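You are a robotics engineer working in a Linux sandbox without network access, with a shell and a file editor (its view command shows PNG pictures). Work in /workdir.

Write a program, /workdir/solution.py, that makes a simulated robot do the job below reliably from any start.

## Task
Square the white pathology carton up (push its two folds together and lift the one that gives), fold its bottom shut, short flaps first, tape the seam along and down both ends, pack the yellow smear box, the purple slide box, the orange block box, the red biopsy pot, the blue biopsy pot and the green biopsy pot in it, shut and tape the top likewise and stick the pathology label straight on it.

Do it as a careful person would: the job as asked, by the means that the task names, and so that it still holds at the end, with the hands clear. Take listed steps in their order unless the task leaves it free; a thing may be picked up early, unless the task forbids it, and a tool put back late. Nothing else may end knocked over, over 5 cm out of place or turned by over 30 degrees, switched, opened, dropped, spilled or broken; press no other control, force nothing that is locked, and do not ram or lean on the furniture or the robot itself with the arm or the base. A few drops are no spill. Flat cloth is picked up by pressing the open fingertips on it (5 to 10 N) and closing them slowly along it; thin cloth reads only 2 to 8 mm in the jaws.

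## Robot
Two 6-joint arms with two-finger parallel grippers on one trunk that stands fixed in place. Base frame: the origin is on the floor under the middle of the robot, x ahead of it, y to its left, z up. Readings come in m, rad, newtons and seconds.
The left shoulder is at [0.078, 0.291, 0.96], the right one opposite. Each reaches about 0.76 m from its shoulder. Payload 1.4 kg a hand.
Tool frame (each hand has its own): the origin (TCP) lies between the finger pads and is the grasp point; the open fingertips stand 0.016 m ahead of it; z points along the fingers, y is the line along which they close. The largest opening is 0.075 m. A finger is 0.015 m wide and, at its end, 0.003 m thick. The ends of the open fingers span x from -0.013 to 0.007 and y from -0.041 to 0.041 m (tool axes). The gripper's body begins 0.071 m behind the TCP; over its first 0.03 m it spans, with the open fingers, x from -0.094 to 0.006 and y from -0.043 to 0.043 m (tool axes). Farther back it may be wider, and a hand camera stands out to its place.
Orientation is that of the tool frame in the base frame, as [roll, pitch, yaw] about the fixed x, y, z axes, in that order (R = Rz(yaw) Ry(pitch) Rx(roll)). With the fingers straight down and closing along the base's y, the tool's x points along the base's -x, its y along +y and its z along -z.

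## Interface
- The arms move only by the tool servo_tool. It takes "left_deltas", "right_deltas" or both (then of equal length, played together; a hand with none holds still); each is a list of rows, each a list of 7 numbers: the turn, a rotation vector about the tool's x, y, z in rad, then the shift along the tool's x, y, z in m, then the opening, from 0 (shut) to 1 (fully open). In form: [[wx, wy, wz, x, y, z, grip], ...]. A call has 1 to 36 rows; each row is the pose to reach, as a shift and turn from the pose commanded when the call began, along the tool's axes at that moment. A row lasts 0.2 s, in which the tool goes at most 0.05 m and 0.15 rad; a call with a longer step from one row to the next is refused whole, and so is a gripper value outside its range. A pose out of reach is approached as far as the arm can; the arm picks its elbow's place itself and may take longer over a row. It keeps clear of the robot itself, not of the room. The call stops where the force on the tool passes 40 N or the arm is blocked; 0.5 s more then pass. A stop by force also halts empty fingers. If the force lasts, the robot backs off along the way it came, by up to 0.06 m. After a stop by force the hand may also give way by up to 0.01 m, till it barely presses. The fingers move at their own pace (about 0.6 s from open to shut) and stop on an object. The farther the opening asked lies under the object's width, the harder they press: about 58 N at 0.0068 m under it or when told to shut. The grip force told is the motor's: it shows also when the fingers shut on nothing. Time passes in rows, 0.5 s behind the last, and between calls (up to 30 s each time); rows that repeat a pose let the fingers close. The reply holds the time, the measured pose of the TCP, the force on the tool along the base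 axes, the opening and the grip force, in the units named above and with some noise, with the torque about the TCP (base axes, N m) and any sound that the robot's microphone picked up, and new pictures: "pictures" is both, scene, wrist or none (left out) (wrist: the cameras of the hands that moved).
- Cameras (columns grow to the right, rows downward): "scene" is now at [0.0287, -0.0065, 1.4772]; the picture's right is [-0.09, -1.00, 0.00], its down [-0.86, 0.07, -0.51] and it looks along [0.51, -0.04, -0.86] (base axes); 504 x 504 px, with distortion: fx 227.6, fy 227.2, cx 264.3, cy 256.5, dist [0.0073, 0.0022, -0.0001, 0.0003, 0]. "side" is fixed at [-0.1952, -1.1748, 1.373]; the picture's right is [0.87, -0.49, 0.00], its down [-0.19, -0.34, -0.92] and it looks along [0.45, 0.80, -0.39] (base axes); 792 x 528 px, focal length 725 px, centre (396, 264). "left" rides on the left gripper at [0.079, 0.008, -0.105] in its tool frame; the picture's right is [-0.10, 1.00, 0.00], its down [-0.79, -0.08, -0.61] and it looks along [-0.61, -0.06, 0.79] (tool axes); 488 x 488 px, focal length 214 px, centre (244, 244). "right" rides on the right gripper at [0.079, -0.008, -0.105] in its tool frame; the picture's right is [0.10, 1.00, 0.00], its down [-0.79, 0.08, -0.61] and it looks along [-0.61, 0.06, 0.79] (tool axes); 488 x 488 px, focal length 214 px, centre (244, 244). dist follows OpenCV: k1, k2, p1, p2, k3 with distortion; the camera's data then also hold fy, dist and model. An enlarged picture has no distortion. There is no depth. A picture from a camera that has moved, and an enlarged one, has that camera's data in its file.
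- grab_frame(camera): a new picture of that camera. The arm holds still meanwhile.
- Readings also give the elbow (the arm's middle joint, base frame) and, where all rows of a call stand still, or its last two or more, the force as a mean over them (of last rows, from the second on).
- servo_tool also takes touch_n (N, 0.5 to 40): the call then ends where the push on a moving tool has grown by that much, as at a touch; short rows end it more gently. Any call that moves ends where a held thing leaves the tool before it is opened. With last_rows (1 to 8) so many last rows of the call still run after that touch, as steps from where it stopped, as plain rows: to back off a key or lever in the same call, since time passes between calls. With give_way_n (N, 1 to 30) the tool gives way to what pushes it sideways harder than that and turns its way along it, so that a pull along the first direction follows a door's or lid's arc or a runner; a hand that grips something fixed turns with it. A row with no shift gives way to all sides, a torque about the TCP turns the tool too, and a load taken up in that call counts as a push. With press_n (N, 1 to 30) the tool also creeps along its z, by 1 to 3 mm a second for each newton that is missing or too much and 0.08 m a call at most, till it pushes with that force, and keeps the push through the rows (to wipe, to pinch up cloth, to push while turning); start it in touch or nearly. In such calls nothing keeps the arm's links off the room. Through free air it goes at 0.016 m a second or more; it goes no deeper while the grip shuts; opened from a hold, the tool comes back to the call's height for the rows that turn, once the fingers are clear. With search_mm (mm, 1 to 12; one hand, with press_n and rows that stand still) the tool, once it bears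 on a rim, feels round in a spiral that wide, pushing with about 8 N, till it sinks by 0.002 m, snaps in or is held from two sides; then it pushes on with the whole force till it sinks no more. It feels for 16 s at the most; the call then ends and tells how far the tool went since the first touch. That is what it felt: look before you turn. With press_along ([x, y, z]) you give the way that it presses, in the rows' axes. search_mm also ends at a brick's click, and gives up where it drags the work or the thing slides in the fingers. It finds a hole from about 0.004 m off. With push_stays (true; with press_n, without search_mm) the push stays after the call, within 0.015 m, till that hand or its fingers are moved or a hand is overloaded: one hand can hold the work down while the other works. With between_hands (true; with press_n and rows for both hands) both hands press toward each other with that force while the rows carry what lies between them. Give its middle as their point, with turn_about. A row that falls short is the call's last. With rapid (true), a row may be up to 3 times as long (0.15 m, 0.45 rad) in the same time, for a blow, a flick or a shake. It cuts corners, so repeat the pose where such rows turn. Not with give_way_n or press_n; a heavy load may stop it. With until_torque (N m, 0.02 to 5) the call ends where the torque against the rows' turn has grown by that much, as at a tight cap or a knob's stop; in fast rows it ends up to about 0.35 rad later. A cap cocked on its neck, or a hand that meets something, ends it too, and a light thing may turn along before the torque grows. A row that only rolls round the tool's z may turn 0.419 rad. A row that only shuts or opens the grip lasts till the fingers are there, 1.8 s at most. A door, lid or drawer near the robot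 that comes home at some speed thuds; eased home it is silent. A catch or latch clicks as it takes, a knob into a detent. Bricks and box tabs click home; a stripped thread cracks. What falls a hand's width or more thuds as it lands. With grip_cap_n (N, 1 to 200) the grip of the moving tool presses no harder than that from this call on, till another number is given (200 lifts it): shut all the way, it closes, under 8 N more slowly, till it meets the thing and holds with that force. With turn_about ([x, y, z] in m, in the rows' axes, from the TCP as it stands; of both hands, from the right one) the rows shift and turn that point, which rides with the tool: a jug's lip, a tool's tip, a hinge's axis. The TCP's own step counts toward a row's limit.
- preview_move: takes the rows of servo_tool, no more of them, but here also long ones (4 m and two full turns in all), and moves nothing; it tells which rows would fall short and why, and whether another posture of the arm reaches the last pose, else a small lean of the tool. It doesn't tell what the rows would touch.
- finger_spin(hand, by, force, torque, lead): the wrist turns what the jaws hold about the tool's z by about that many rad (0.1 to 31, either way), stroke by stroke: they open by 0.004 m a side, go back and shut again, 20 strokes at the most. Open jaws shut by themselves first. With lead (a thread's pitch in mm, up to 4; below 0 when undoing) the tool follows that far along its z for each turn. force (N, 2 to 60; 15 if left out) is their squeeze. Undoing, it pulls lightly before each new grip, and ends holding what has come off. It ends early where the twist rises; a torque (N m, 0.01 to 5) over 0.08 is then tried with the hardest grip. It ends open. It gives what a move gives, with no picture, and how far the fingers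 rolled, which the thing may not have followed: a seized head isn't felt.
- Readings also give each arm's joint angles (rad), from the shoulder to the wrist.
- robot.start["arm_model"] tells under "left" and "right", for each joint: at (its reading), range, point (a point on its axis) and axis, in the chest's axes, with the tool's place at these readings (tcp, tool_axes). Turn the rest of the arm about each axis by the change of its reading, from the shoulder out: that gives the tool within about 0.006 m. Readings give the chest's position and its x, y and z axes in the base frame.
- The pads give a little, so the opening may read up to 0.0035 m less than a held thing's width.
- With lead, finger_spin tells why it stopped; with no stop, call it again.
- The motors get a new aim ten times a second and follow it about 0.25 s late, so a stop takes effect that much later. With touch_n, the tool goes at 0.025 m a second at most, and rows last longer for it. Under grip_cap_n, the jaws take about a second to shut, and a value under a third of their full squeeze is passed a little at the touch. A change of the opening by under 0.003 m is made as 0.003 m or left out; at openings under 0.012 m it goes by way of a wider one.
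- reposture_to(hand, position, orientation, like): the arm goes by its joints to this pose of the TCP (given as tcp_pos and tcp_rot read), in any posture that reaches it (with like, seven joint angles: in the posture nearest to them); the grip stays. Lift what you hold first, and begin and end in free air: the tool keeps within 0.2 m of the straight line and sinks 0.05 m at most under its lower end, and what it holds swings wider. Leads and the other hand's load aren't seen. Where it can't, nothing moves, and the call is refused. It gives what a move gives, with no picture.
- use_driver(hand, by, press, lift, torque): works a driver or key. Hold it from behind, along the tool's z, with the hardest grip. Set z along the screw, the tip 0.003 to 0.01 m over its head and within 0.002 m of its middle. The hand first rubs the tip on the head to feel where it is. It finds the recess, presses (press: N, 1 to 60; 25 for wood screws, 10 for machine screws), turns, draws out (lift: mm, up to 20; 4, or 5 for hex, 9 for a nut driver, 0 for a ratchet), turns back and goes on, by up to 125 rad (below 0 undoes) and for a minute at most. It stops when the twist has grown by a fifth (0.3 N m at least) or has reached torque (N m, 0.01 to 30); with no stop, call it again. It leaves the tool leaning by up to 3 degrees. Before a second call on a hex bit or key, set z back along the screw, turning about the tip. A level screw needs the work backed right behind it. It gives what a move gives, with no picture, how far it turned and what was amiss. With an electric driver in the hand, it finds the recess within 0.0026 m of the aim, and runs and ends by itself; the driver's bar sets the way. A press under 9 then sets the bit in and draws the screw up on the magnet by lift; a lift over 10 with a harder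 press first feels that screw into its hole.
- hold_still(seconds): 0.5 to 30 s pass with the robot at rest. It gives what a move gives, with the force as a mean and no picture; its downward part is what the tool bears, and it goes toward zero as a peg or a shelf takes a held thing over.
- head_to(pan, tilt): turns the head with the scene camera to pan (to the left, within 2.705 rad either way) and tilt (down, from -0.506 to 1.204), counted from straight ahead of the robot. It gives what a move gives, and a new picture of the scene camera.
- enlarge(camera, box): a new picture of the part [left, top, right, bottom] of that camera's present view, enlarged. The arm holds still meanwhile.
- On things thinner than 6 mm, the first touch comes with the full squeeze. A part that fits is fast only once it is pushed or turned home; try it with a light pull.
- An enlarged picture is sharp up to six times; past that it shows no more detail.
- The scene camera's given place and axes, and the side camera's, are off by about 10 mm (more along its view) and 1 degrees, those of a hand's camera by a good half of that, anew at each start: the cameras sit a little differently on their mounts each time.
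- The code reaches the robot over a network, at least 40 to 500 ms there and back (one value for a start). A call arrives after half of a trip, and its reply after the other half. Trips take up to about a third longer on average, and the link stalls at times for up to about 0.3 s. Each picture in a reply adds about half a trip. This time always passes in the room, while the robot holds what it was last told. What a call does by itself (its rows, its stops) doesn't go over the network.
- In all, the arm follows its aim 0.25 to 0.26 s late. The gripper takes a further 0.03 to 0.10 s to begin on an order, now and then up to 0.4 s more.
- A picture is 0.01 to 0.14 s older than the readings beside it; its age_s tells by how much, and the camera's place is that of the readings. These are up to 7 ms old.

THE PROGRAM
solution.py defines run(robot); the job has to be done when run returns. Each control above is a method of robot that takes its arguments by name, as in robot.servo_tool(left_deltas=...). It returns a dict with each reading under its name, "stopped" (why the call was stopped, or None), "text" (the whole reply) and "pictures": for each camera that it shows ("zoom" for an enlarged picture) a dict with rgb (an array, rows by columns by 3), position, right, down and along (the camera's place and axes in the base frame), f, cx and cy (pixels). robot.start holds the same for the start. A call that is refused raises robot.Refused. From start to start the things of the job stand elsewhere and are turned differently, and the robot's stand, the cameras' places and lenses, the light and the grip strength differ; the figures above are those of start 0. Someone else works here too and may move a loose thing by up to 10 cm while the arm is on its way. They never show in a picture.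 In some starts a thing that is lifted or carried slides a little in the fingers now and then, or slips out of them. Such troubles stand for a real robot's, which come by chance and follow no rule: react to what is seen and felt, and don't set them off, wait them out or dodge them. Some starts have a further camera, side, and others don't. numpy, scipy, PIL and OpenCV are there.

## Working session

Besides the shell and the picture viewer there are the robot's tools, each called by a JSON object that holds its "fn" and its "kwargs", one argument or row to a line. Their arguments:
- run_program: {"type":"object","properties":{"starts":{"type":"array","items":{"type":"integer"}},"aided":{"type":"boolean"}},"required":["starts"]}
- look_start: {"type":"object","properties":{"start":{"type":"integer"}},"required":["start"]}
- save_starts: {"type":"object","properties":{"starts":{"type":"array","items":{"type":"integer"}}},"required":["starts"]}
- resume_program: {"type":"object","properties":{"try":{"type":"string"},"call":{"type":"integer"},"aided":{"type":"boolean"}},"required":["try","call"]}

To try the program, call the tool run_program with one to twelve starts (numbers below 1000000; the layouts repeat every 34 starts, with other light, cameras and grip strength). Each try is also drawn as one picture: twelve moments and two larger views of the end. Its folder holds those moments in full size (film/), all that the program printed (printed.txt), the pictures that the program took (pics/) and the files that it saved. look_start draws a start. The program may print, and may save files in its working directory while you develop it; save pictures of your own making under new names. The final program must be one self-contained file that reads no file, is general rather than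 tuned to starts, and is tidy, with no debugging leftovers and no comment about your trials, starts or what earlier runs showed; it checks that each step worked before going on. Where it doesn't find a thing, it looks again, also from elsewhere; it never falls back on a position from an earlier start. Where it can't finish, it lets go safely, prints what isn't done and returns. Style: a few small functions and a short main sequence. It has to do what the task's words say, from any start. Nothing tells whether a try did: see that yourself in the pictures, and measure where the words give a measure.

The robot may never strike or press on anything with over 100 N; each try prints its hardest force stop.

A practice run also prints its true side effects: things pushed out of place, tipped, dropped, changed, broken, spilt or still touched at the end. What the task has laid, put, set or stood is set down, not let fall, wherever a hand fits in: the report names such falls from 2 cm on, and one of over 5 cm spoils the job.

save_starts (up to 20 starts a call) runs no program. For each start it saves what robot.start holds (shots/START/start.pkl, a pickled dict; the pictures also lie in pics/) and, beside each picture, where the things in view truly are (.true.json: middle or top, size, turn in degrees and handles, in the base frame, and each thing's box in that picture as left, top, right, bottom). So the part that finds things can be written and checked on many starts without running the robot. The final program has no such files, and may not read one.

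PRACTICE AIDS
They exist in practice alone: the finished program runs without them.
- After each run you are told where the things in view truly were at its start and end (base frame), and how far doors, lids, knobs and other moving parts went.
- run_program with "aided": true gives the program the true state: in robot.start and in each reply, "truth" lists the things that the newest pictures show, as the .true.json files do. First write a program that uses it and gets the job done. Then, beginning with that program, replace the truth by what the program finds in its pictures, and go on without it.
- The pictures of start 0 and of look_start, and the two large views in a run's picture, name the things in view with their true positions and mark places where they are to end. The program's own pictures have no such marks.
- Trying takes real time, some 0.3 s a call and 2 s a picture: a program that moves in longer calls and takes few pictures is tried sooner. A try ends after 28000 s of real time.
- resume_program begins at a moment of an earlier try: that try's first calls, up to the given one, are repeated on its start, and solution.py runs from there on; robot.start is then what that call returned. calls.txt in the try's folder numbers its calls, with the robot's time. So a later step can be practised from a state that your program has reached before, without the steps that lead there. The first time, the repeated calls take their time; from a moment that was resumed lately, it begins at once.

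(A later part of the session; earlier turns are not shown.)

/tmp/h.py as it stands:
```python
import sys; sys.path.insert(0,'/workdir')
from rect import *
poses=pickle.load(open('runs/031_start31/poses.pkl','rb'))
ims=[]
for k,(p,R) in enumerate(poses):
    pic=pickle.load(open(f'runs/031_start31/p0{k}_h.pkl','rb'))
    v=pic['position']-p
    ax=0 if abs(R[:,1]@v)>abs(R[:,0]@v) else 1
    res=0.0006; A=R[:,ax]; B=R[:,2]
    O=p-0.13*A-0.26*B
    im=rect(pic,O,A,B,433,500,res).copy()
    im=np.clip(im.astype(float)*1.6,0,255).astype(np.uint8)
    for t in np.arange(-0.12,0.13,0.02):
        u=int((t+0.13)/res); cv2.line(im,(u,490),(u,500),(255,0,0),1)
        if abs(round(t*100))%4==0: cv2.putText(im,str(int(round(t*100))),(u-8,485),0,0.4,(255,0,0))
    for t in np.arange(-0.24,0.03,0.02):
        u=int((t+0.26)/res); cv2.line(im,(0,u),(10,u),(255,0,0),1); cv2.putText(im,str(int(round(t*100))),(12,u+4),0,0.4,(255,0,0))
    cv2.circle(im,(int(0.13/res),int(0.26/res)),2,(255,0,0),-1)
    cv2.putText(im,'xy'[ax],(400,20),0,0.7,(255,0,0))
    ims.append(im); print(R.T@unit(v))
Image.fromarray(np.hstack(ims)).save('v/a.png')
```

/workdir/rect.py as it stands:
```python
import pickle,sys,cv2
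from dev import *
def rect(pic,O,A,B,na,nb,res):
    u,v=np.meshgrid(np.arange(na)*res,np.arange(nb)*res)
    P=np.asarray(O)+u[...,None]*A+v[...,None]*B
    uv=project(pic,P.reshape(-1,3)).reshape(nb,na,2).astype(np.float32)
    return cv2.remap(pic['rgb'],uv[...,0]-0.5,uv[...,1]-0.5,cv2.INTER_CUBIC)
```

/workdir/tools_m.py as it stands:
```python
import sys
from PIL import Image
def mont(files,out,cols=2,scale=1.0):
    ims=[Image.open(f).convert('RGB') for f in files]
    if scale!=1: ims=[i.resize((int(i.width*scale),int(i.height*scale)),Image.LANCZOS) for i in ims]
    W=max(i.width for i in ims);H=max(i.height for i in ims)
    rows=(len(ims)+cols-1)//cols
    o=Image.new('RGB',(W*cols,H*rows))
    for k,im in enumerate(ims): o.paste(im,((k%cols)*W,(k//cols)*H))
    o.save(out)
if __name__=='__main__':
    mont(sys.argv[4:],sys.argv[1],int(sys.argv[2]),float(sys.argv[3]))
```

```bash
cd /workdir && grep -n "stick" runs/111_start69/log.txt | cut -c1-250 | head -40; ls runs/111_start69 | grep -E "^p" | tail -60 | head -40; cat h.py | head -150
```

```text
174:== stick 1099
p190_fit_close.pkl
p190_fit_close.png
p191_fit_tape.pkl
p191_fit_tape.png
p192_fit_label.pkl
p192_fit_label.png
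p193_fit_close.pkl
p193_fit_close.png
p194_at.pkl
p194_at.png
p195_shut.pkl
p195_shut.png
p196_up.pkl
p196_up.png
p197_fit_taped.pkl
p197_fit_taped.png
p198_fit_taped.pkl
p198_fit_taped.png
p199_fit_held.pkl
p199_fit_held.png
p200_laid.pkl
p200_laid.png
p201_fit_taped.pkl
p201_fit_taped.png
p202_fit_stuck.pkl
p202_fit_stuck.png
p203_fit_stuck.pkl
p203_fit_stuck.png
p204_fit_taped.pkl
p204_fit_taped.png
p205_fit_stuck.pkl
p205_fit_stuck.png
p206_fit_stuck.pkl
p206_fit_stuck.png
p207_fit_taped.pkl
p207_fit_taped.png
p208_fit_stuck.pkl
p208_fit_stuck.png
p209_fit_stuck.pkl
p209_fit_stuck.png
"""dev harness"""
import os, sys, pickle, json, time, traceback
from PIL import Image
import main as m
from main import *
np.set_printoptions(precision=3, suppress=True, linewidth=200)
def ii(v): return '[' + ' '.join(str(int(round(x))) for x in np.ravel(v)) + ']'
def short(n): return n.replace('white pathology carton', 'C')
def conf(): return json.load(open('/workdir/conf.json'))
G = {}
import builtins
def print(*a, loud=False, **k):
    if 'bot' in G and not G['bot'].fake or G.get('live'):
        with open('log.txt', 'a') as f: builtins.print(*a, file=f, **k)
        if not loud: return
    builtins.print(*a, **k)
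def talks(stage): t = conf()['talk']; return stage in t or 'all' in t
def line(up=2):
    f = sys._getframe(up)
    while f.f_code.co_name in ('call', 'go', 'both', 'track', 'move', 'travel', 'approach', 'park', 'play', '<listcomp>', 'settle'): f = f.f_back
    return f'{f.f_code.co_name[:8]}:{f.f_lineno}'
class DevBot(Bot):
    def __init__(self, robot):
        self.n = 0; self.T = {'pathology label': {}, 'C left wall': {}}; self.fresh = []; self.stage = ''; self.worst = {}; self.pn = 0
        Bot.__init__(self, robot); self.upd(robot.start); self.side = robot.start['pictures'].get('side')
    @property
    def fake(self): return isinstance(self.robot, Fake)
    def upd(self, r):
        if r.get('pictures') and r.get('truth') is not None:
            self.fresh = [short(t['name']) for t in r['truth']]
            for t in r['truth']: self.T[short(t['name'])] = t
    def call(self, name, **kw):
        if not hasattr(self, 'real'): self.real = {h: a.reading for h, a in self.arm.items()}; self.J = []
        before = {h: a.q for h, a in self.arm.items()}; reply = Bot.call(self, name, **kw); self.n += 1; self.upd(reply)
        if name == 'servo_tool' and not self.fake:
            for h, a in self.arm.items():
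                rows = []
                if h + '_deltas' in kw:
                    p, R = self.real[h]; q = a.q
                    for d in kw[h + '_deltas'][::-1]: q = a.told.near(p + R @ d[3:6], R @ turn(d[:3]), q, 6)[0]; rows.insert(0, q)
                    d = kw[h + '_deltas'][-1]; self.real[h] = p + R @ d[3:6], R @ turn(d[:3])
                if reply['stopped']: self.real[h] = a.reading
                if rows: self.J.append(dict(n=self.n, h=h, stage=self.stage, line=line(), rows=np.array(rows), q=a.q, q0=before[h], wanted=a.wanted, bend=a.bend, way=a.way, push=a.push, weight=a.weight, centre=a.centre, w=np.r_[reply[h + '_force'], reply[h + '_ft_torque']], t=reply['time'], stop=reply['stopped']))
        odd = [l for l in reply.get('text', '').split('\n') if l and not l.startswith(('time', 'left_', 'right_', 'chest', 'head', 'left joints', 'right joints', 'heard', 'stops so far'))]
        if odd and name not in ('enlarge', 'grab_frame', 'head_to'): print('   NOTE', self.n, self.stage, str(odd)[:200], loud=True)
        if name == 'servo_tool' and not self.fake:
            with open('trace.txt', 'a') as f:
                builtins.print(self.n, self.stage, line(), *[h[0] + ii(a.at * 1000) + 'e' + ii((a.at - a.goal) * 1000) + 'F' + ii(a.push) + f'w{a.width * 1000:.0f} q' + ii(a.q * 100) + ii((a.q - a.wanted) * 100) for h, a in self.arm.items() if h + '_deltas' in kw], self.sounds(), file=f)
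        if self.heard('thud') or self.heard('crack'): print('   SOUND', self.n, self.stage, self.sounds(), loud=True)
        return reply
    def move(self, paths, **kw):
        ok = Bot.move(self, paths, **kw)
        if self.fake:
            for h in paths:
                but = [k for k in self.things if k in ('carton', 'table', *G.get('skip', ()))] + (list(GUN) if line().startswith(('take_gun', 'lay_gun')) else list(ITEMS) if line().startswith(('take_ite', 'grip_ite', 'swivel_i')) else ['feeder'] if line().startswith('take_lab') else [])
                g = float(self.clearance(h, self.arm[h].wanted, but=but)); s = self.arm[h].chain.slack(self.arm[h].wanted)
                if os.environ.get('GAPS'): print(line(), h[0], round(g, 3), round(s, 2), end=' | ')
                for key, val in ((h[0] + 'gap', g), (h[0] + 'slack', s)):
                    if val < self.worst.get(key, (9,))[0]: self.worst[key] = (round(float(val), 3), line())
        return ok
    def route(self, h, goal, grip, but):
        if os.environ.get('NOROUTE'): return goal[None]
        a = self.arm[h]; w = Bot.route(self, h, goal, grip, but); extra = np.linalg.norm(np.diff(np.vstack([a.wanted, w]), axis=0), axis=1).sum() - np.linalg.norm(goal - a.wanted)
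        if extra > max(0.8, self.worst.get('detour', (0,))[0]): self.worst['detour'] = (round(float(extra), 1), line())
        return w
    def sounds(self): return ' '.join(l[7:] for l in self.last['text'].split('\n') if l.startswith('heard'))
    def angles(self):
        T = self.T; return ' '.join(f"{''.join(w[0] for w in k.split()[1:])}={T[k]['now']:.0f}" for k in sorted(self.fresh) if 'now' in T[k] and k.startswith('C '))
    def save(self, name, rgb, **data):
        Image.fromarray(rgb).save(f'p{self.pn:03d}_{name}.png')
        if data: pickle.dump(dict(data, truth={k: self.T[k] for k in self.fresh}, q={h: (a.q, a.width) for h, a in self.arm.items()}, stage=self.stage), open(f'p{self.pn:03d}_{name}.pkl', 'wb'))
        self.pn += 1
def peek(name, P, size=0.5, cam='side'):
    bot, scene = G['bot'], G['scene']; P = np.array(P, float)
    if cam in HANDS: pic = bot.call('grab_frame', camera=cam)['pictures'][cam]
    elif cam == 'side' and bot.side:
        v = View(bot.side, np.zeros(6)); u, w = v.project(P); H, W = v.rgb.shape[:2]; h = min(size / 2 / v.pixel_size(P), W / 2 - 1); hv = h * H / W
        u = np.clip(u, h, W - h); w = np.clip(w, hv, H - hv); pic = bot.call('enlarge', camera=cam, box=[int(u - h), int(w - hv), int(u + h), int(w + hv)])['pictures']['zoom']
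    else: pic = scene.look(P, size).picture
    bot.save(name, pic['rgb'], pic=pic, mount=scene.mounts, gains=scene.gains, box=scene.box)
def draw(view, out, col=(255, 0, 255)):
    img = np.ascontiguousarray(view.rgb.clip(0, 255).astype(np.uint8)); i, s, n = view.marks(*out)
    for u, v in view.project(between(out[0], i, s)): cv2.circle(img, (int(u + .5), int(v + .5)), 1, col, -1)
    return img
def dev(tag, *x):
    bot, scene = G['bot'], G['scene']; talk = talks(bot.stage)
    if tag == 'miss':
        if x[1] / 0.03 * 57.3 > max(3, bot.worst.get('dev', (0,))[0]): bot.worst['dev'] = (round(x[1] / 0.03 * 57.3), x[0][0] + line(3))
        return
    if tag == 'more':
        if os.environ.get('MORE') or not bot.fake and talk: print('   grasp', x[0][:3], round(x[1][0], 3), 'tilt', round(np.degrees(np.arcsin(x[1][2][2, 1]))), 'pitch', round(np.degrees(np.arccos(-x[1][2][2, 2]))), end='')
        if abs(x[1][2][2, 1]) > 0.15: bot.worst['more tilt' + x[0][:3]] = (round(x[1][0], 3), '')
        more = round(np.degrees(np.arccos(-x[1][2][2, 2])) * np.sign(-x[1][2][2, 0]) - BERTHS[x[0]][2])
        if abs(more) > 10: bot.worst['more ' + x[0][:3]] = (more, '')
        return
    if tag == 'rest' and (talk or bot.fake): bot.worst['rest'] = (ii(x[0] * [100, 100, 1]), round(float(x[1]), 3))
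    if tag == 'say' and str(x[0]) == 'bend' and (x[1] > 48 or x[2] != 10 or x[3] > 0.001) and bot.fake: bot.worst['bend'] = (x[1], str(x[2:]))
    if tag == 'say' and str(x[0]) == 'steep' and x[1] < 55 and bot.fake: bot.worst['bend'] = (x[1], 'steep')
    if tag == 'way' and bot.fake:
        if x[0] < 7 or x[2][2] != 48 or x[2][0] != x[2][1]: bot.worst[f'more way{len(bot.worst)}'] = (x[0], x[1][0] + ii(x[2]))
        return
    if tag == 'retry':
        tb = [t for t in traceback.extract_tb(x[0].__traceback__) if t.name not in ('staged', '<lambda>', 'go', 'both', 'move', 'travel', 'reach', 'route', '<listcomp>', 'persist', 'play')]
        if bot.fake: raise x[0]
        print('   RETRY', bot.n, bot.stage, ' '.join(f'{t.name[:8]}:{t.lineno}' for t in tb), str(x[0])[:60], loud=True); return
    if tag == 'stand':
        if bot.fake and (x[1][3] or x[2] < 0.004 or x[1][1] != 55): bot.worst['more stand'] = (x[0][0] + ii(x[1]), round(x[2], 3))
        if not bot.fake: print('   stand', *x)
        return
    if bot.fake: return
    if tag == 'tape': bot.save('tape', x[0].rgb.clip(0, 255).astype(np.uint8), pic=x[0].picture, mount=scene.mounts, gains=scene.gains, box=scene.box); print('  ', bot.pn - 1, 'tape', np.round(x[1], 2)); return
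    if tag == 'inside':
        img = np.ascontiguousarray(x[0].rgb.clip(0, 255).astype(np.uint8))
        for u, v in x[0].project(x[1][x[0].shows(x[1])])[::7]: cv2.circle(img, (int(u), int(v)), 0, (255, 0, 255), -1)
        bot.save('inside', img, pic=x[0].picture); print('  ', bot.pn - 1, 'inside', x[2], end=''); tag = 'items'
    if tag == 'way': print('   way', *x); return
    if tag == 'gape':
        print(f"   a{x[0]:.0f} F{x[1]:.0f} slip{x[2] * 1000:.0f} z{x[3][2] * 1000:.0f}", end=''); return
    if tag == 'fit':
        name, view, wire, values, seen, found = x; share = found.sum() / (seen.sum() + 1e-9)
        if name != 'carton': bot.save('fit_' + name.split()[0], draw(view, wire(values)), pic=view.picture, blind=view.blind, mount=scene.mounts, gains=scene.gains, values=values, box=scene.box, flaps=getattr(scene, 'flaps', None))
        if name != 'carton' and (talk and name not in ('carton2', 'taped carton') or share < 0.7): print('   fit', bot.pn - 1, name[:8], f'{share:.2f}/{seen.sum():.0f}', ii(values * (np.r_[1000, 1000, np.ones(len(values) - 2)] if name not in ('held', 'close') else 1000 if name == 'held' else [1000, 1000, 1, 1000])), bot.angles() if name == 'carton2' else '')
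        return
    if tag == 'hand':
        h, shots, shift, values, share = x; print(f'[{h[0]} {share:.2f}', ii(shift * 1000), ii(np.degrees(values[:6]) * 10), ii(values[6:9] * 1000), end='] ')
        if talk: bot.save('hand', np.vstack([np.hstack([draw(v, flat_wire(np.r_[scene.box.values, 0]))[:330] for v, q in shots[k:k + 4]]) for k in (0, 4, 8)]))
        return
    if not talk or tag == 'rest': return
    if tag == 'roll': print(ii(x[0] @ scene.box.axes * 1000) + bot.sounds()[:4], end=''); return
    if tag == 'say': print('  ', *[v if isinstance(v, str) else np.round(v, 3) for v in x]); return
    snd = bot.sounds(); offs = [h[0] + ii((a.at - a.goal) * 1000) for h, a in bot.arm.items() if a.push.any() or a.weight or a.error() > 0.004]
    if tag == 'items':
        print('  ', *[k.split()[0] + ii((np.array(bot.T[k]['centre']) - scene.box.top) @ scene.box.axes * 1000 + [0, 0, 96]) + f"t{bot.T[k].get('tilt', 0):.0f}" for k in ITEMS if k in bot.fresh and k not in bot.things]); return
    if tag == 'roller':
        a = bot.arm['right']; peek(tag, a.at + 0.08 * Z, 0.42, 'scene'); g = bot.T.get('red tape gun')
        if 'red tape gun' in bot.fresh:
            H, C = np.array(g['handles'][0]), np.array(g['centre']); mid, lie = G['hold']; R = a.rot @ lie; H0 = a.pos + a.rot @ mid; dH, dC = H - H0, C - H0 - R @ [0.0937, 0.016, 0]
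            print('   true-model H, C, roller', *[ii(d @ scene.box.axes * 1000) for d in (dH, dC, dH + (dC - dH) * 2.5)])
        return
    if tag == 'peek': peek(*x); print('  ', bot.pn - 1, x[0], *offs[:1], end=''); return
    else: peek(tag, scene.box.top, 0.55)
    t = bot.T.get('C', {}); print('  ', bot.pn - 1, tag, *[np.round(v, 3) for v in x], snd, bot.angles(), *((t['centre'], t['yaw'], t['tilt']) if 'C' in bot.fresh else ()), *offs)
m.dev = dev
class DevScene(Scene):
    def sight_gun(self, *a): G['hold'] = Scene.sight_gun(self, *a); return G['hold']
    def view(self, picture, *a):
        v = Scene.view(self, picture, *a); v.picture = picture; return v
class FakeScene(Scene):
    def calibrate(self): pass
    def calibrate_hand(self, h):
```

```bash
cd /workdir && sed -n 170,200p runs/111_start69/log.txt | cut -c1-330; d=runs/111_start69; python tools_m.py /tmp/m.png 4 0.8 $d/p194_at.png $d/p195_shut.png $d/p196_up.png $d/p199_fit_held.png $d/p200_laid.png $d/p201_fit_taped.png $d/p202_fit_stuck.png; grep stick $d/trace.txt | cut -c1-200; cat $d/film/* 2>/dev/null | head -0; ls $d/film
```

```text
   bend 40 10 0.0
   194 at   195 shut   196 up   fit 199 held 1.00/52 [7 5 1 -20 -3 0] 
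   [0.007 0.005 0.001] [-0.02  -0.003  0.   ] {'name': 'pathology label', 'centre': [0.457, 0.017, 0.919], 'size': [0.076, 0.114, 0.0], 'yaw': 7.0, 'tilt': 55, 'foot_top_z': [0.873, 0.964]}
   200 laid r[0 0 5]
== stick 1099
   fit 202 stuck la 0.33/82 [452 -23 97] 
   fit 203 stuck la 0.33/82 [449 5 97] 
   RETRY 1111 rub rub_labe:2062 approach:1192 find_stu:1121 locate:957 the stuck label is not seen
   fit 205 stuck la 0.33/83 [452 -22 97] 
   fit 206 stuck la 0.33/83 [448 9 97] 
   RETRY 1133 rub rub_labe:2062 approach:1192 find_stu:1121 locate:957 the stuck label is not seen
   fit 208 stuck la 0.33/82 [452 -23 97] 
   fit 209 stuck la 0.34/82 [452 -22 97] 
   RETRY 1155 rub rub_labe:2062 approach:1192 find_stu:1121 locate:957 the stuck label is not seen
   fit 211 stuck la 0.33/82 [449 5 97] 
   fit 212 stuck la 0.33/82 [449 5 97] 
   RETRY 1177 rub rub_labe:2062 approach:1192 find_stu:1121 locate:957 the stuck label is not seen
   fit 214 stuck la 0.33/82 [449 6 97] 
   fit 215 stuck la 0.33/82 [452 -23 97] 
   RETRY 1199 rub rub_labe:2062 approach:1192 find_stu:1121 locate:957 the stuck label is not seen
   fit 217 stuck la 0.33/82 [448 9 97] 
   fit 218 stuck la 0.33/82 [448 9 97] 
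   RETRY 1221 rub rub_labe:2062 approach:1192 find_stu:1121 locate:957 the stuck label is not seen
FAIL rub persist:2102 rub_labe:2062 approach:1192 find_stu:1121 locate:957 the stuck label is not seen call 1231
1066 stick take_lab:2019 r[424 -447 876]e[-1 -4 1]F[0 0 0]w60 q[-64 9 249 -25 116 102][-1 0 -1 1 -1 -1] 
1068 stick take_lab:2019 r[421 -445 875]e[-2 -1 0]F[0 0 0]w60 q[-64 8 251 -25 116 102][-1 0 0 0 -1 0] 
1069 stick take_lab:2019 r[422 -445 875]e[-1 -1 0]F[0 0 0]w60 q[-64 8 251 -26 116 103][-1 0 0 -1 0 0] 
1070 stick take_lab:2019 r[422 -444 874]e[-1 0 -1]F[0 0 0]w60 q[-63 8 251 -26 117 102][0 0 0 0 1 0] 
1071 stick take_lab:2019 r[422 -442 874]e[-1 2 -1]F[0 0 0]w60 q[-63 8 250 -25 116 103][0 0 0 1 0 0] 
1072 stick take_lab:2021 r[453 -449 819]e[0 -1 -1]F[0 0 0]w60 q[-59 38 246 -52 121 106][0 0 0 0 0 0] 
1074 stick take_lab:2024 r[455 -450 820]e[1 -2 0]F[0 0 0]w26 q[-59 38 245 -53 121 106][0 1 0 -1 0 0] 
1075 stick take_lab:2025 r[454 -450 828]e[1 -2 -1]F[0 0 0]w26 q[-59 35 245 -48 121 106][0 1 0 0 0 0] 
1076 stick take_lab:2026 r[455 -450 831]e[2 -2 -1]F[0 0 0]w0 q[-59 34 244 -47 120 106][0 1 0 -1 0 0] 
1078 stick take_lab:2028 r[483 -446 951]e[0 -1 1]F[0 0 0]w0 q[-53 8 215 7 125 110][0 0 0 0 0 0] 
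1082 stick stick_la:2043 r[454 -9 946]e[-3 1 -3]F[0 0 0]w0 q[37 62 131 78 86 40][0 0 1 0 0 0] 
1085 stick stick_la:2043 r[450 -11 941]e[-6 0 -9]F[0 0 0]w0 q[37 62 133 78 86 40][0 0 2 0 0 0] 
1086 stick stick_la:2043 r[457 -10 957]e[1 0 7]F[0 0 0]w0 q[36 61 129 79 86 40][0 -1 -1 1 0 -1] 
1087 stick stick_la:2043 r[456 -11 952]e[-1 0 3]F[0 0 0]w0 q[36 61 131 78 86 41][0 -1 0 0 0 0] 
1088 stick stick_la:2043 r[459 -9 953]e[2 1 3]F[0 0 0]w0 q[36 61 130 77 85 41][0 0 0 -1 0 1] 
1091 stick stick_la:2048 r[449 -14 933]e[-1 1 -3]F[0 0 0]w0 q[36 59 142 69 84 42][0 1 0 0 0 1] 
1092 stick stick_la:2049 r[449 -15 932]e[0 0 -4]F[0 0 0]w0 q[35 59 142 69 83 40][0 1 0 0 0 0] 
1093 stick stick_la:2049 r[451 -14 937]e[1 1 2]F[0 0 0]w0 q[35 59 140 70 83 41][0 0 -1 0 -1 0] 
1094 stick stick_la:2049 r[452 -14 938]e[2 1 2]F[0 0 0]w0 q[35 59 141 69 83 41][0 0 -1 0 0 0] 
1095 stick stick_la:2050 r[455 -52 861]e[0 0 5]F[0 0 0]w0 q[27 67 159 50 80 30][0 -1 0 1 0 -1] 
1097 stick stick_la:2052 r[455 -52 862]e[1 0 5]F[0 0 0]w19 q[27 67 159 50 79 29][0 -1 0 0 -1 -1] 
1098 stick stick_la:2054 r[452 -88 898]e[1 -1 2]F[0 0 0]w19 q[19 58 157 67 77 20][0 -1 0 -1 0 -1] 
1099 stick stick_la:2055 r[251 -576 983]e[-4 0 -3]F[0 0 0]w19 q[-96 15 158 118 155 -7][-1 1 0 1 0 -1] 
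00_0s.png
01_1141s.png
02_1370s.png
03_1627s.png
04_1760s.png
05_1787s.png
06_1806s.png
07_1829s.png
08_1852s.png
09_1873s.png
10_1877s.png
11_1893s.png
```

View /tmp/m.png

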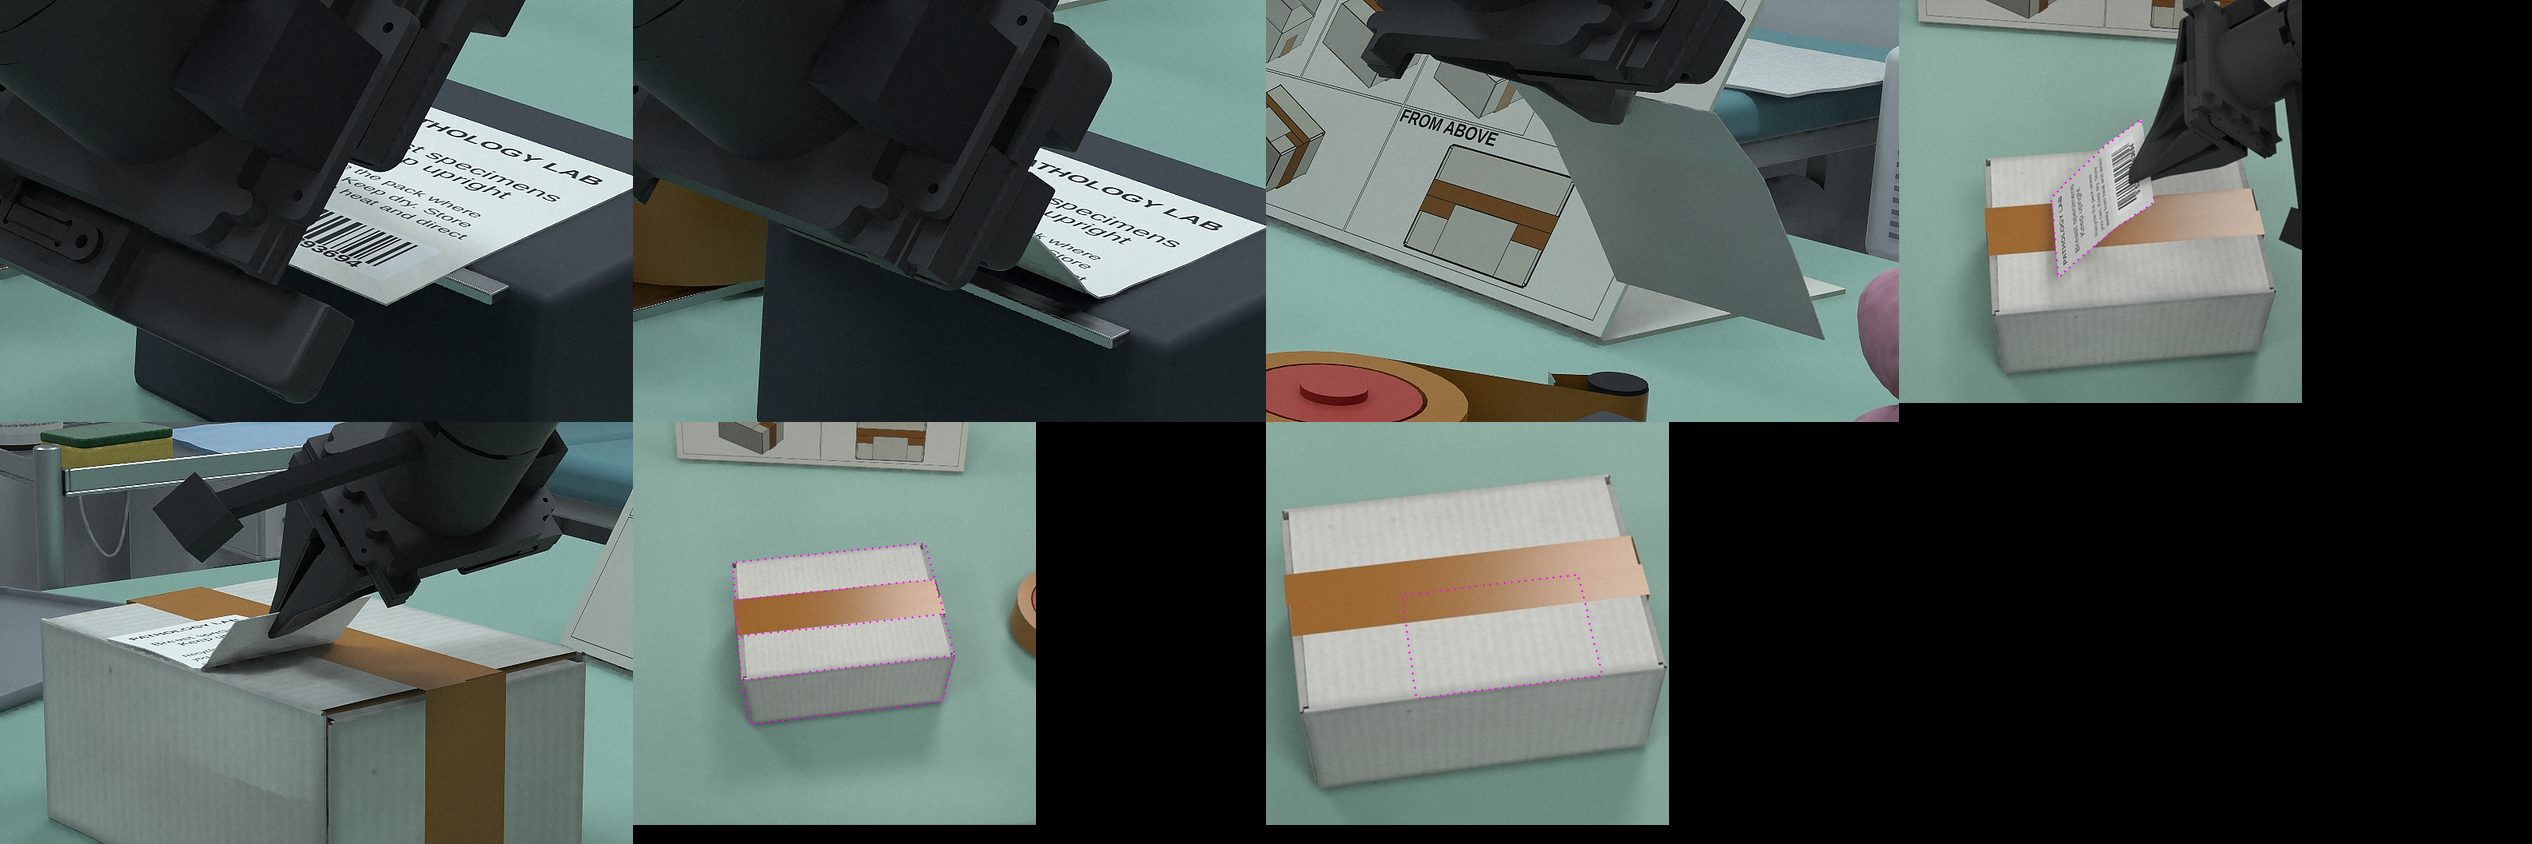

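```bash
cd /workdir && d=runs/111_start88; grep -n -A8 "== gunback" $d/log.txt | cut -c1-330; grep "stuck" $d/log.txt | head -4; ls $d/*stuck*.png | head -3; python tools_m.py /tmp/m.png 3 1.2 $(ls $d/*laid.png) $(ls $d/*stuck*.png | head -2)
```

```text
213:== gunback 1319
214-   fit 233 label 0.89/126 [366 -340 0] 
215-   bend 48 0 0.0
216-   fit 234 close 0.96/101 [362 -339 1 -1] 
217-   bend 48 0 0.0
218-   bend 48 0 0.0
219-   bend 48 0 0.0
220-   235 at l[3 2 17]   236 shut l[2 2 17]   237 up l[2 2 17]   fit 240 held 0.96/47 [3 1 2 -30 -28 -18] 
221-   [0.003 0.001 0.002] [-0.03  -0.028 -0.018] {'name': 'pathology label', 'centre': [0.456, 0.046, 0.917], 'size': [0.076, 0.114, 0.0], 'yaw': 8.0, 'tilt': 56, 'foot_top_z': [0.871, 0.964]}
   fit 243 stuck la 0.56/82 [450 24 99] 
   fit 244 stuck la 0.56/82 [450 24 99] 
   RETRY 1366 rub rub_labe:2062 approach:1192 find_stu:1121 locate:957 the stuck label is not seen
   fit 246 stuck la 0.57/82 [450 24 99] 
runs/111_start88/p243_fit_stuck.png
runs/111_start88/p244_fit_stuck.png
runs/111_start88/p246_fit_stuck.png
```

View /tmp/m.png

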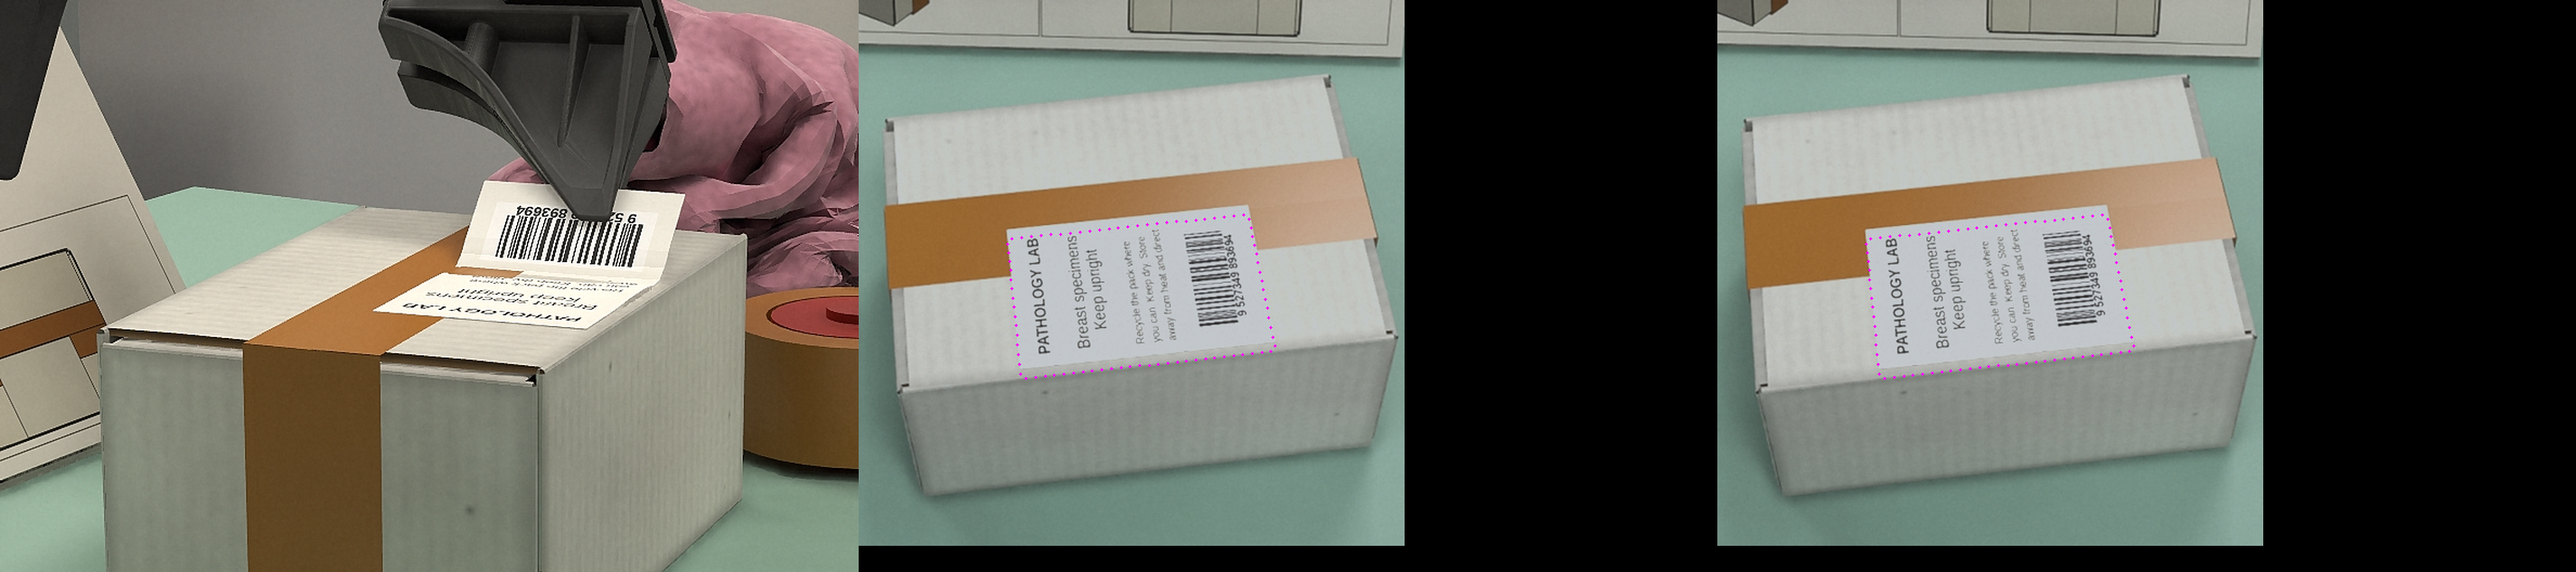

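```bash
cd /workdir && d=runs/111_start87; grep -n -A14 "== blue" $d/log.txt | cut -c1-330; ls $d/*inside*.png; python tools_m.py /tmp/m.png 4 1.0 $(ls $d/*inside.png | tail -9 | head -5) $(ls $d/*low.png | tail -2); grep green $d/trace.txt | head -60 | tail -32| cut -c1-170
```

```text
130:== blue 904
131-   grasp gre 0.015 tilt 0 pitch 36   fit 139 close 0.84/69 [410 364 -3 -4] 
132-   grasp gre 0.015 tilt 0 pitch 36   grasp gre 0.015 tilt 0 pitch 36   down [ 4.601  0.928 -1.105] 64.0
133-   140 gripped r[11 -3 -37]   fit 142 close 0.92/298 [425 18 13 3] 
134-   143 low l[13 -1 5]   145 inside 0   yellow[-38 -8 10]t3 purple[28 -4 14]t3 orange[-21 62 17]t0 red[38 65 21]t0 blue[38 -67 20]t86 green[-27 -88 21]t86
135-   RETRY 939 green pack:1980 the green biopsy pot is not in the carton
136-   147 inside 0   yellow[-38 -8 10]t3 purple[28 -4 14]t3 orange[-21 62 17]t0 red[38 65 21]t0 blue[38 -67 20]t86 green[-28 -88 21]t86
137-   grasp gre 0.015 tilt 0 pitch 36   fit 148 close 0.15/55 [419 353 -3 8] 
138-   fit 149 green bi 0.00/0 [444 391 -9] 
139-   fit 150 green bi 0.26/74 [417 332 -9] 
140-   fit 151 green bi 0.36/55 [548 642 -9] 
141-   fit 152 green bi 0.37/57 [540 634 -9] 
142-   fit 153 green bi 0.53/57 [505 668 -9] 
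143-   RETRY 983 green pack:1977 take_ite:1925 grip_ite:1902 approach:1199 find_ite:1140 locate:957 the green biopsy pot is not seen
144-   155 inside 0   yellow[-38 -8 10]t3 purple[28 -4 14]t3 orange[-21 62 17]t0 red[38 65 21]t0 blue[38 -67 20]t86
runs/111_start87/p096_inside.png
runs/111_start87/p105_inside.png
runs/111_start87/p114_inside.png
runs/111_start87/p122_inside.png
runs/111_start87/p138_inside.png
runs/111_start87/p145_inside.png
runs/111_start87/p147_inside.png
runs/111_start87/p155_inside.png
runs/111_start87/p163_inside.png
runs/111_start87/p171_inside.png
runs/111_start87/p179_inside.png
942 green withdraw:1224 l[413 73 1023]e[1 0 12]F[0 0 0]w75 q[59 52 97 142 143 -73][0 -8 8 -8 0 -1] 
943 green withdraw:1224 l[405 81 1065]e[-6 4 30]F[0 0 0]w75 q[58 42 96 143 143 -73][0 -12 8 -6 0 -1] 
944 green withdraw:1221 r[277 -575 910]e[11 5 -40]F[0 0 0]w30 q[-103 28 170 94 138 1][0 9 6 -8 -7 0] 
945 green withdraw:1224 r[271 -576 925]e[9 0 -49]F[0 0 0]w30 q[-105 27 165 100 138 0][-1 9 9 -11 -7 -1] 
946 green withdraw:1224 r[269 -575 950]e[12 -1 -47]F[0 0 0]w30 q[-106 25 158 109 136 -2][-2 8 9 -11 -9 -2] 
947 green withdraw:1224 r[264 -574 974]e[10 -3 -47]F[0 0 0]w30 q[-108 24 150 119 136 -3][-3 7 11 -11 -9 -2] 
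948 green withdraw:1225 l[417 73 1051]e[7 -4 17]F[0 0 0]w75 q[58 49 91 143 144 -71][0 -5 2 -6 0 0] 
949 green withdraw:1225 l[421 69 1037]e[10 -9 3]F[0 0 0]w75 q[59 53 89 143 143 -71][0 -1 1 -6 0 1] 
950 green withdraw:1225 l[320 536 996]e[67 -39 -2]F[0 0 0]w75 q[-75 23 148 116 145 -8][19 5 -5 0 -9 -17] 
951 green withdraw:1225 l[252 578 982]e[-1 3 -15]F[0 0 0]w75 q[-99 18 160 110 145 6][-5 0 6 -6 -8 -2] 
952 green withdraw:1225 r[255 -569 1023]e[1 2 2]F[0 0 0]w30 q[-108 15 141 128 139 -2][-3 -3 3 -2 -6 -1] 
953 green withdraw:1225 r[264 -575 947]e[9 1 -39]F[0 0 0]w30 q[-104 19 166 101 144 0][-3 6 9 -10 -10 -1] 
956 green lies_ins:1967 l[247 578 988]e[-6 3 -9]F[0 0 0]w75 q[-97 17 158 112 152 8][-3 -1 4 -4 -2 0] 
957 green lies_ins:1967 l[253 576 999]e[0 2 2]F[0 0 0]w75 q[-94 18 153 116 154 8][0 0 -1 0 0 0] 
958 green lies_ins:1967 l[448 211 985]e[38 139 27]F[0 0 0]w75 q[22 43 125 124 142 -51][-37 -18 18 -11 -2 18] 
959 green lies_ins:1967 l[408 67 975]e[-2 -4 17]F[0 0 0]w75 q[60 53 114 129 142 -70][0 -8 7 -6 -2 0] 
961 green grip_ite:1902 l[412 72 959]e[2 1 1]F[0 0 0]w75 q[59 61 108 134 144 -70][0 -1 0 -1 1 -1] 
962 green grip_ite:1902 l[428 354 836]e[11 -8 4]F[0 0 0]w64 q[-35 57 173 95 85 -175][0 0 1 -4 -7 -1] 
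966 green guesses:943 l[424 359 836]e[8 -3 4]F[0 0 0]w64 q[-36 57 172 97 88 -174][0 0 0 -2 -4 0] 
967 green guesses:943 l[420 364 834]e[4 1 2]F[0 0 0]w64 q[-36 57 171 99 92 -174][0 0 -1 0 0 0] 
968 green guesses:943 l[285 555 959]e[32 -19 -38]F[0 0 0]w64 q[-89 24 162 108 134 -25][5 6 8 -9 -19 -33] 
969 green guesses:943 l[254 576 982]e[1 1 -15]F[0 0 0]w64 q[-99 18 160 110 144 6][-5 0 6 -6 -10 -3] 
984 green withdraw:1221 l[254 579 974]e[1 1 -11]F[0 0 0]w64 q[-102 18 164 105 137 5][-3 0 5 -5 -7 -1] 
985 green withdraw:1224 l[250 578 993]e[1 4 -15]F[0 0 0]w64 q[-104 17 158 113 135 3][-5 1 6 -7 -9 -3] 
986 green withdraw:1224 l[245 574 1016]e[0 3 -15]F[0 0 0]w64 q[-105 16 150 122 134 2][-5 0 7 -7 -9 -3] 
987 green withdraw:1224 l[240 572 1038]e[-1 5 -16]F[0 0 0]w64 q[-106 16 141 131 133 0][-6 0 8 -7 -10 -4] 
988 green withdraw:1221 r[274 -569 907]e[9 4 -37]F[0 0 0]w30 q[-103 27 173 93 138 0][-1 8 5 -8 -7 0] 
989 green withdraw:1224 r[268 -570 920]e[8 1 -47]F[0 0 0]w30 q[-105 25 169 98 137 -1][-1 8 9 -11 -7 -1] 
990 green withdraw:1224 r[266 -568 944]e[10 0 -47]F[0 0 0]w30 q[-106 24 161 108 135 -2][-2 8 9 -11 -9 -1] 
991 green withdraw:1224 r[263 -568 968]e[11 -2 -46]F[0 0 0]w30 q[-107 24 153 118 135 -4][-2 8 10 -11 -9 -2] 
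992 green withdraw:1225 l[235 571 1052]e[-5 4 -3]F[0 0 0]w64 q[-105 17 134 137 137 2][-5 0 2 -1 -6 -3] 
993 green withdraw:1225 l[255 578 980]e[1 3 -17]F[0 0 0]w64 q[-99 19 160 109 144 6][-5 1 6 -7 -10 -2] 
```

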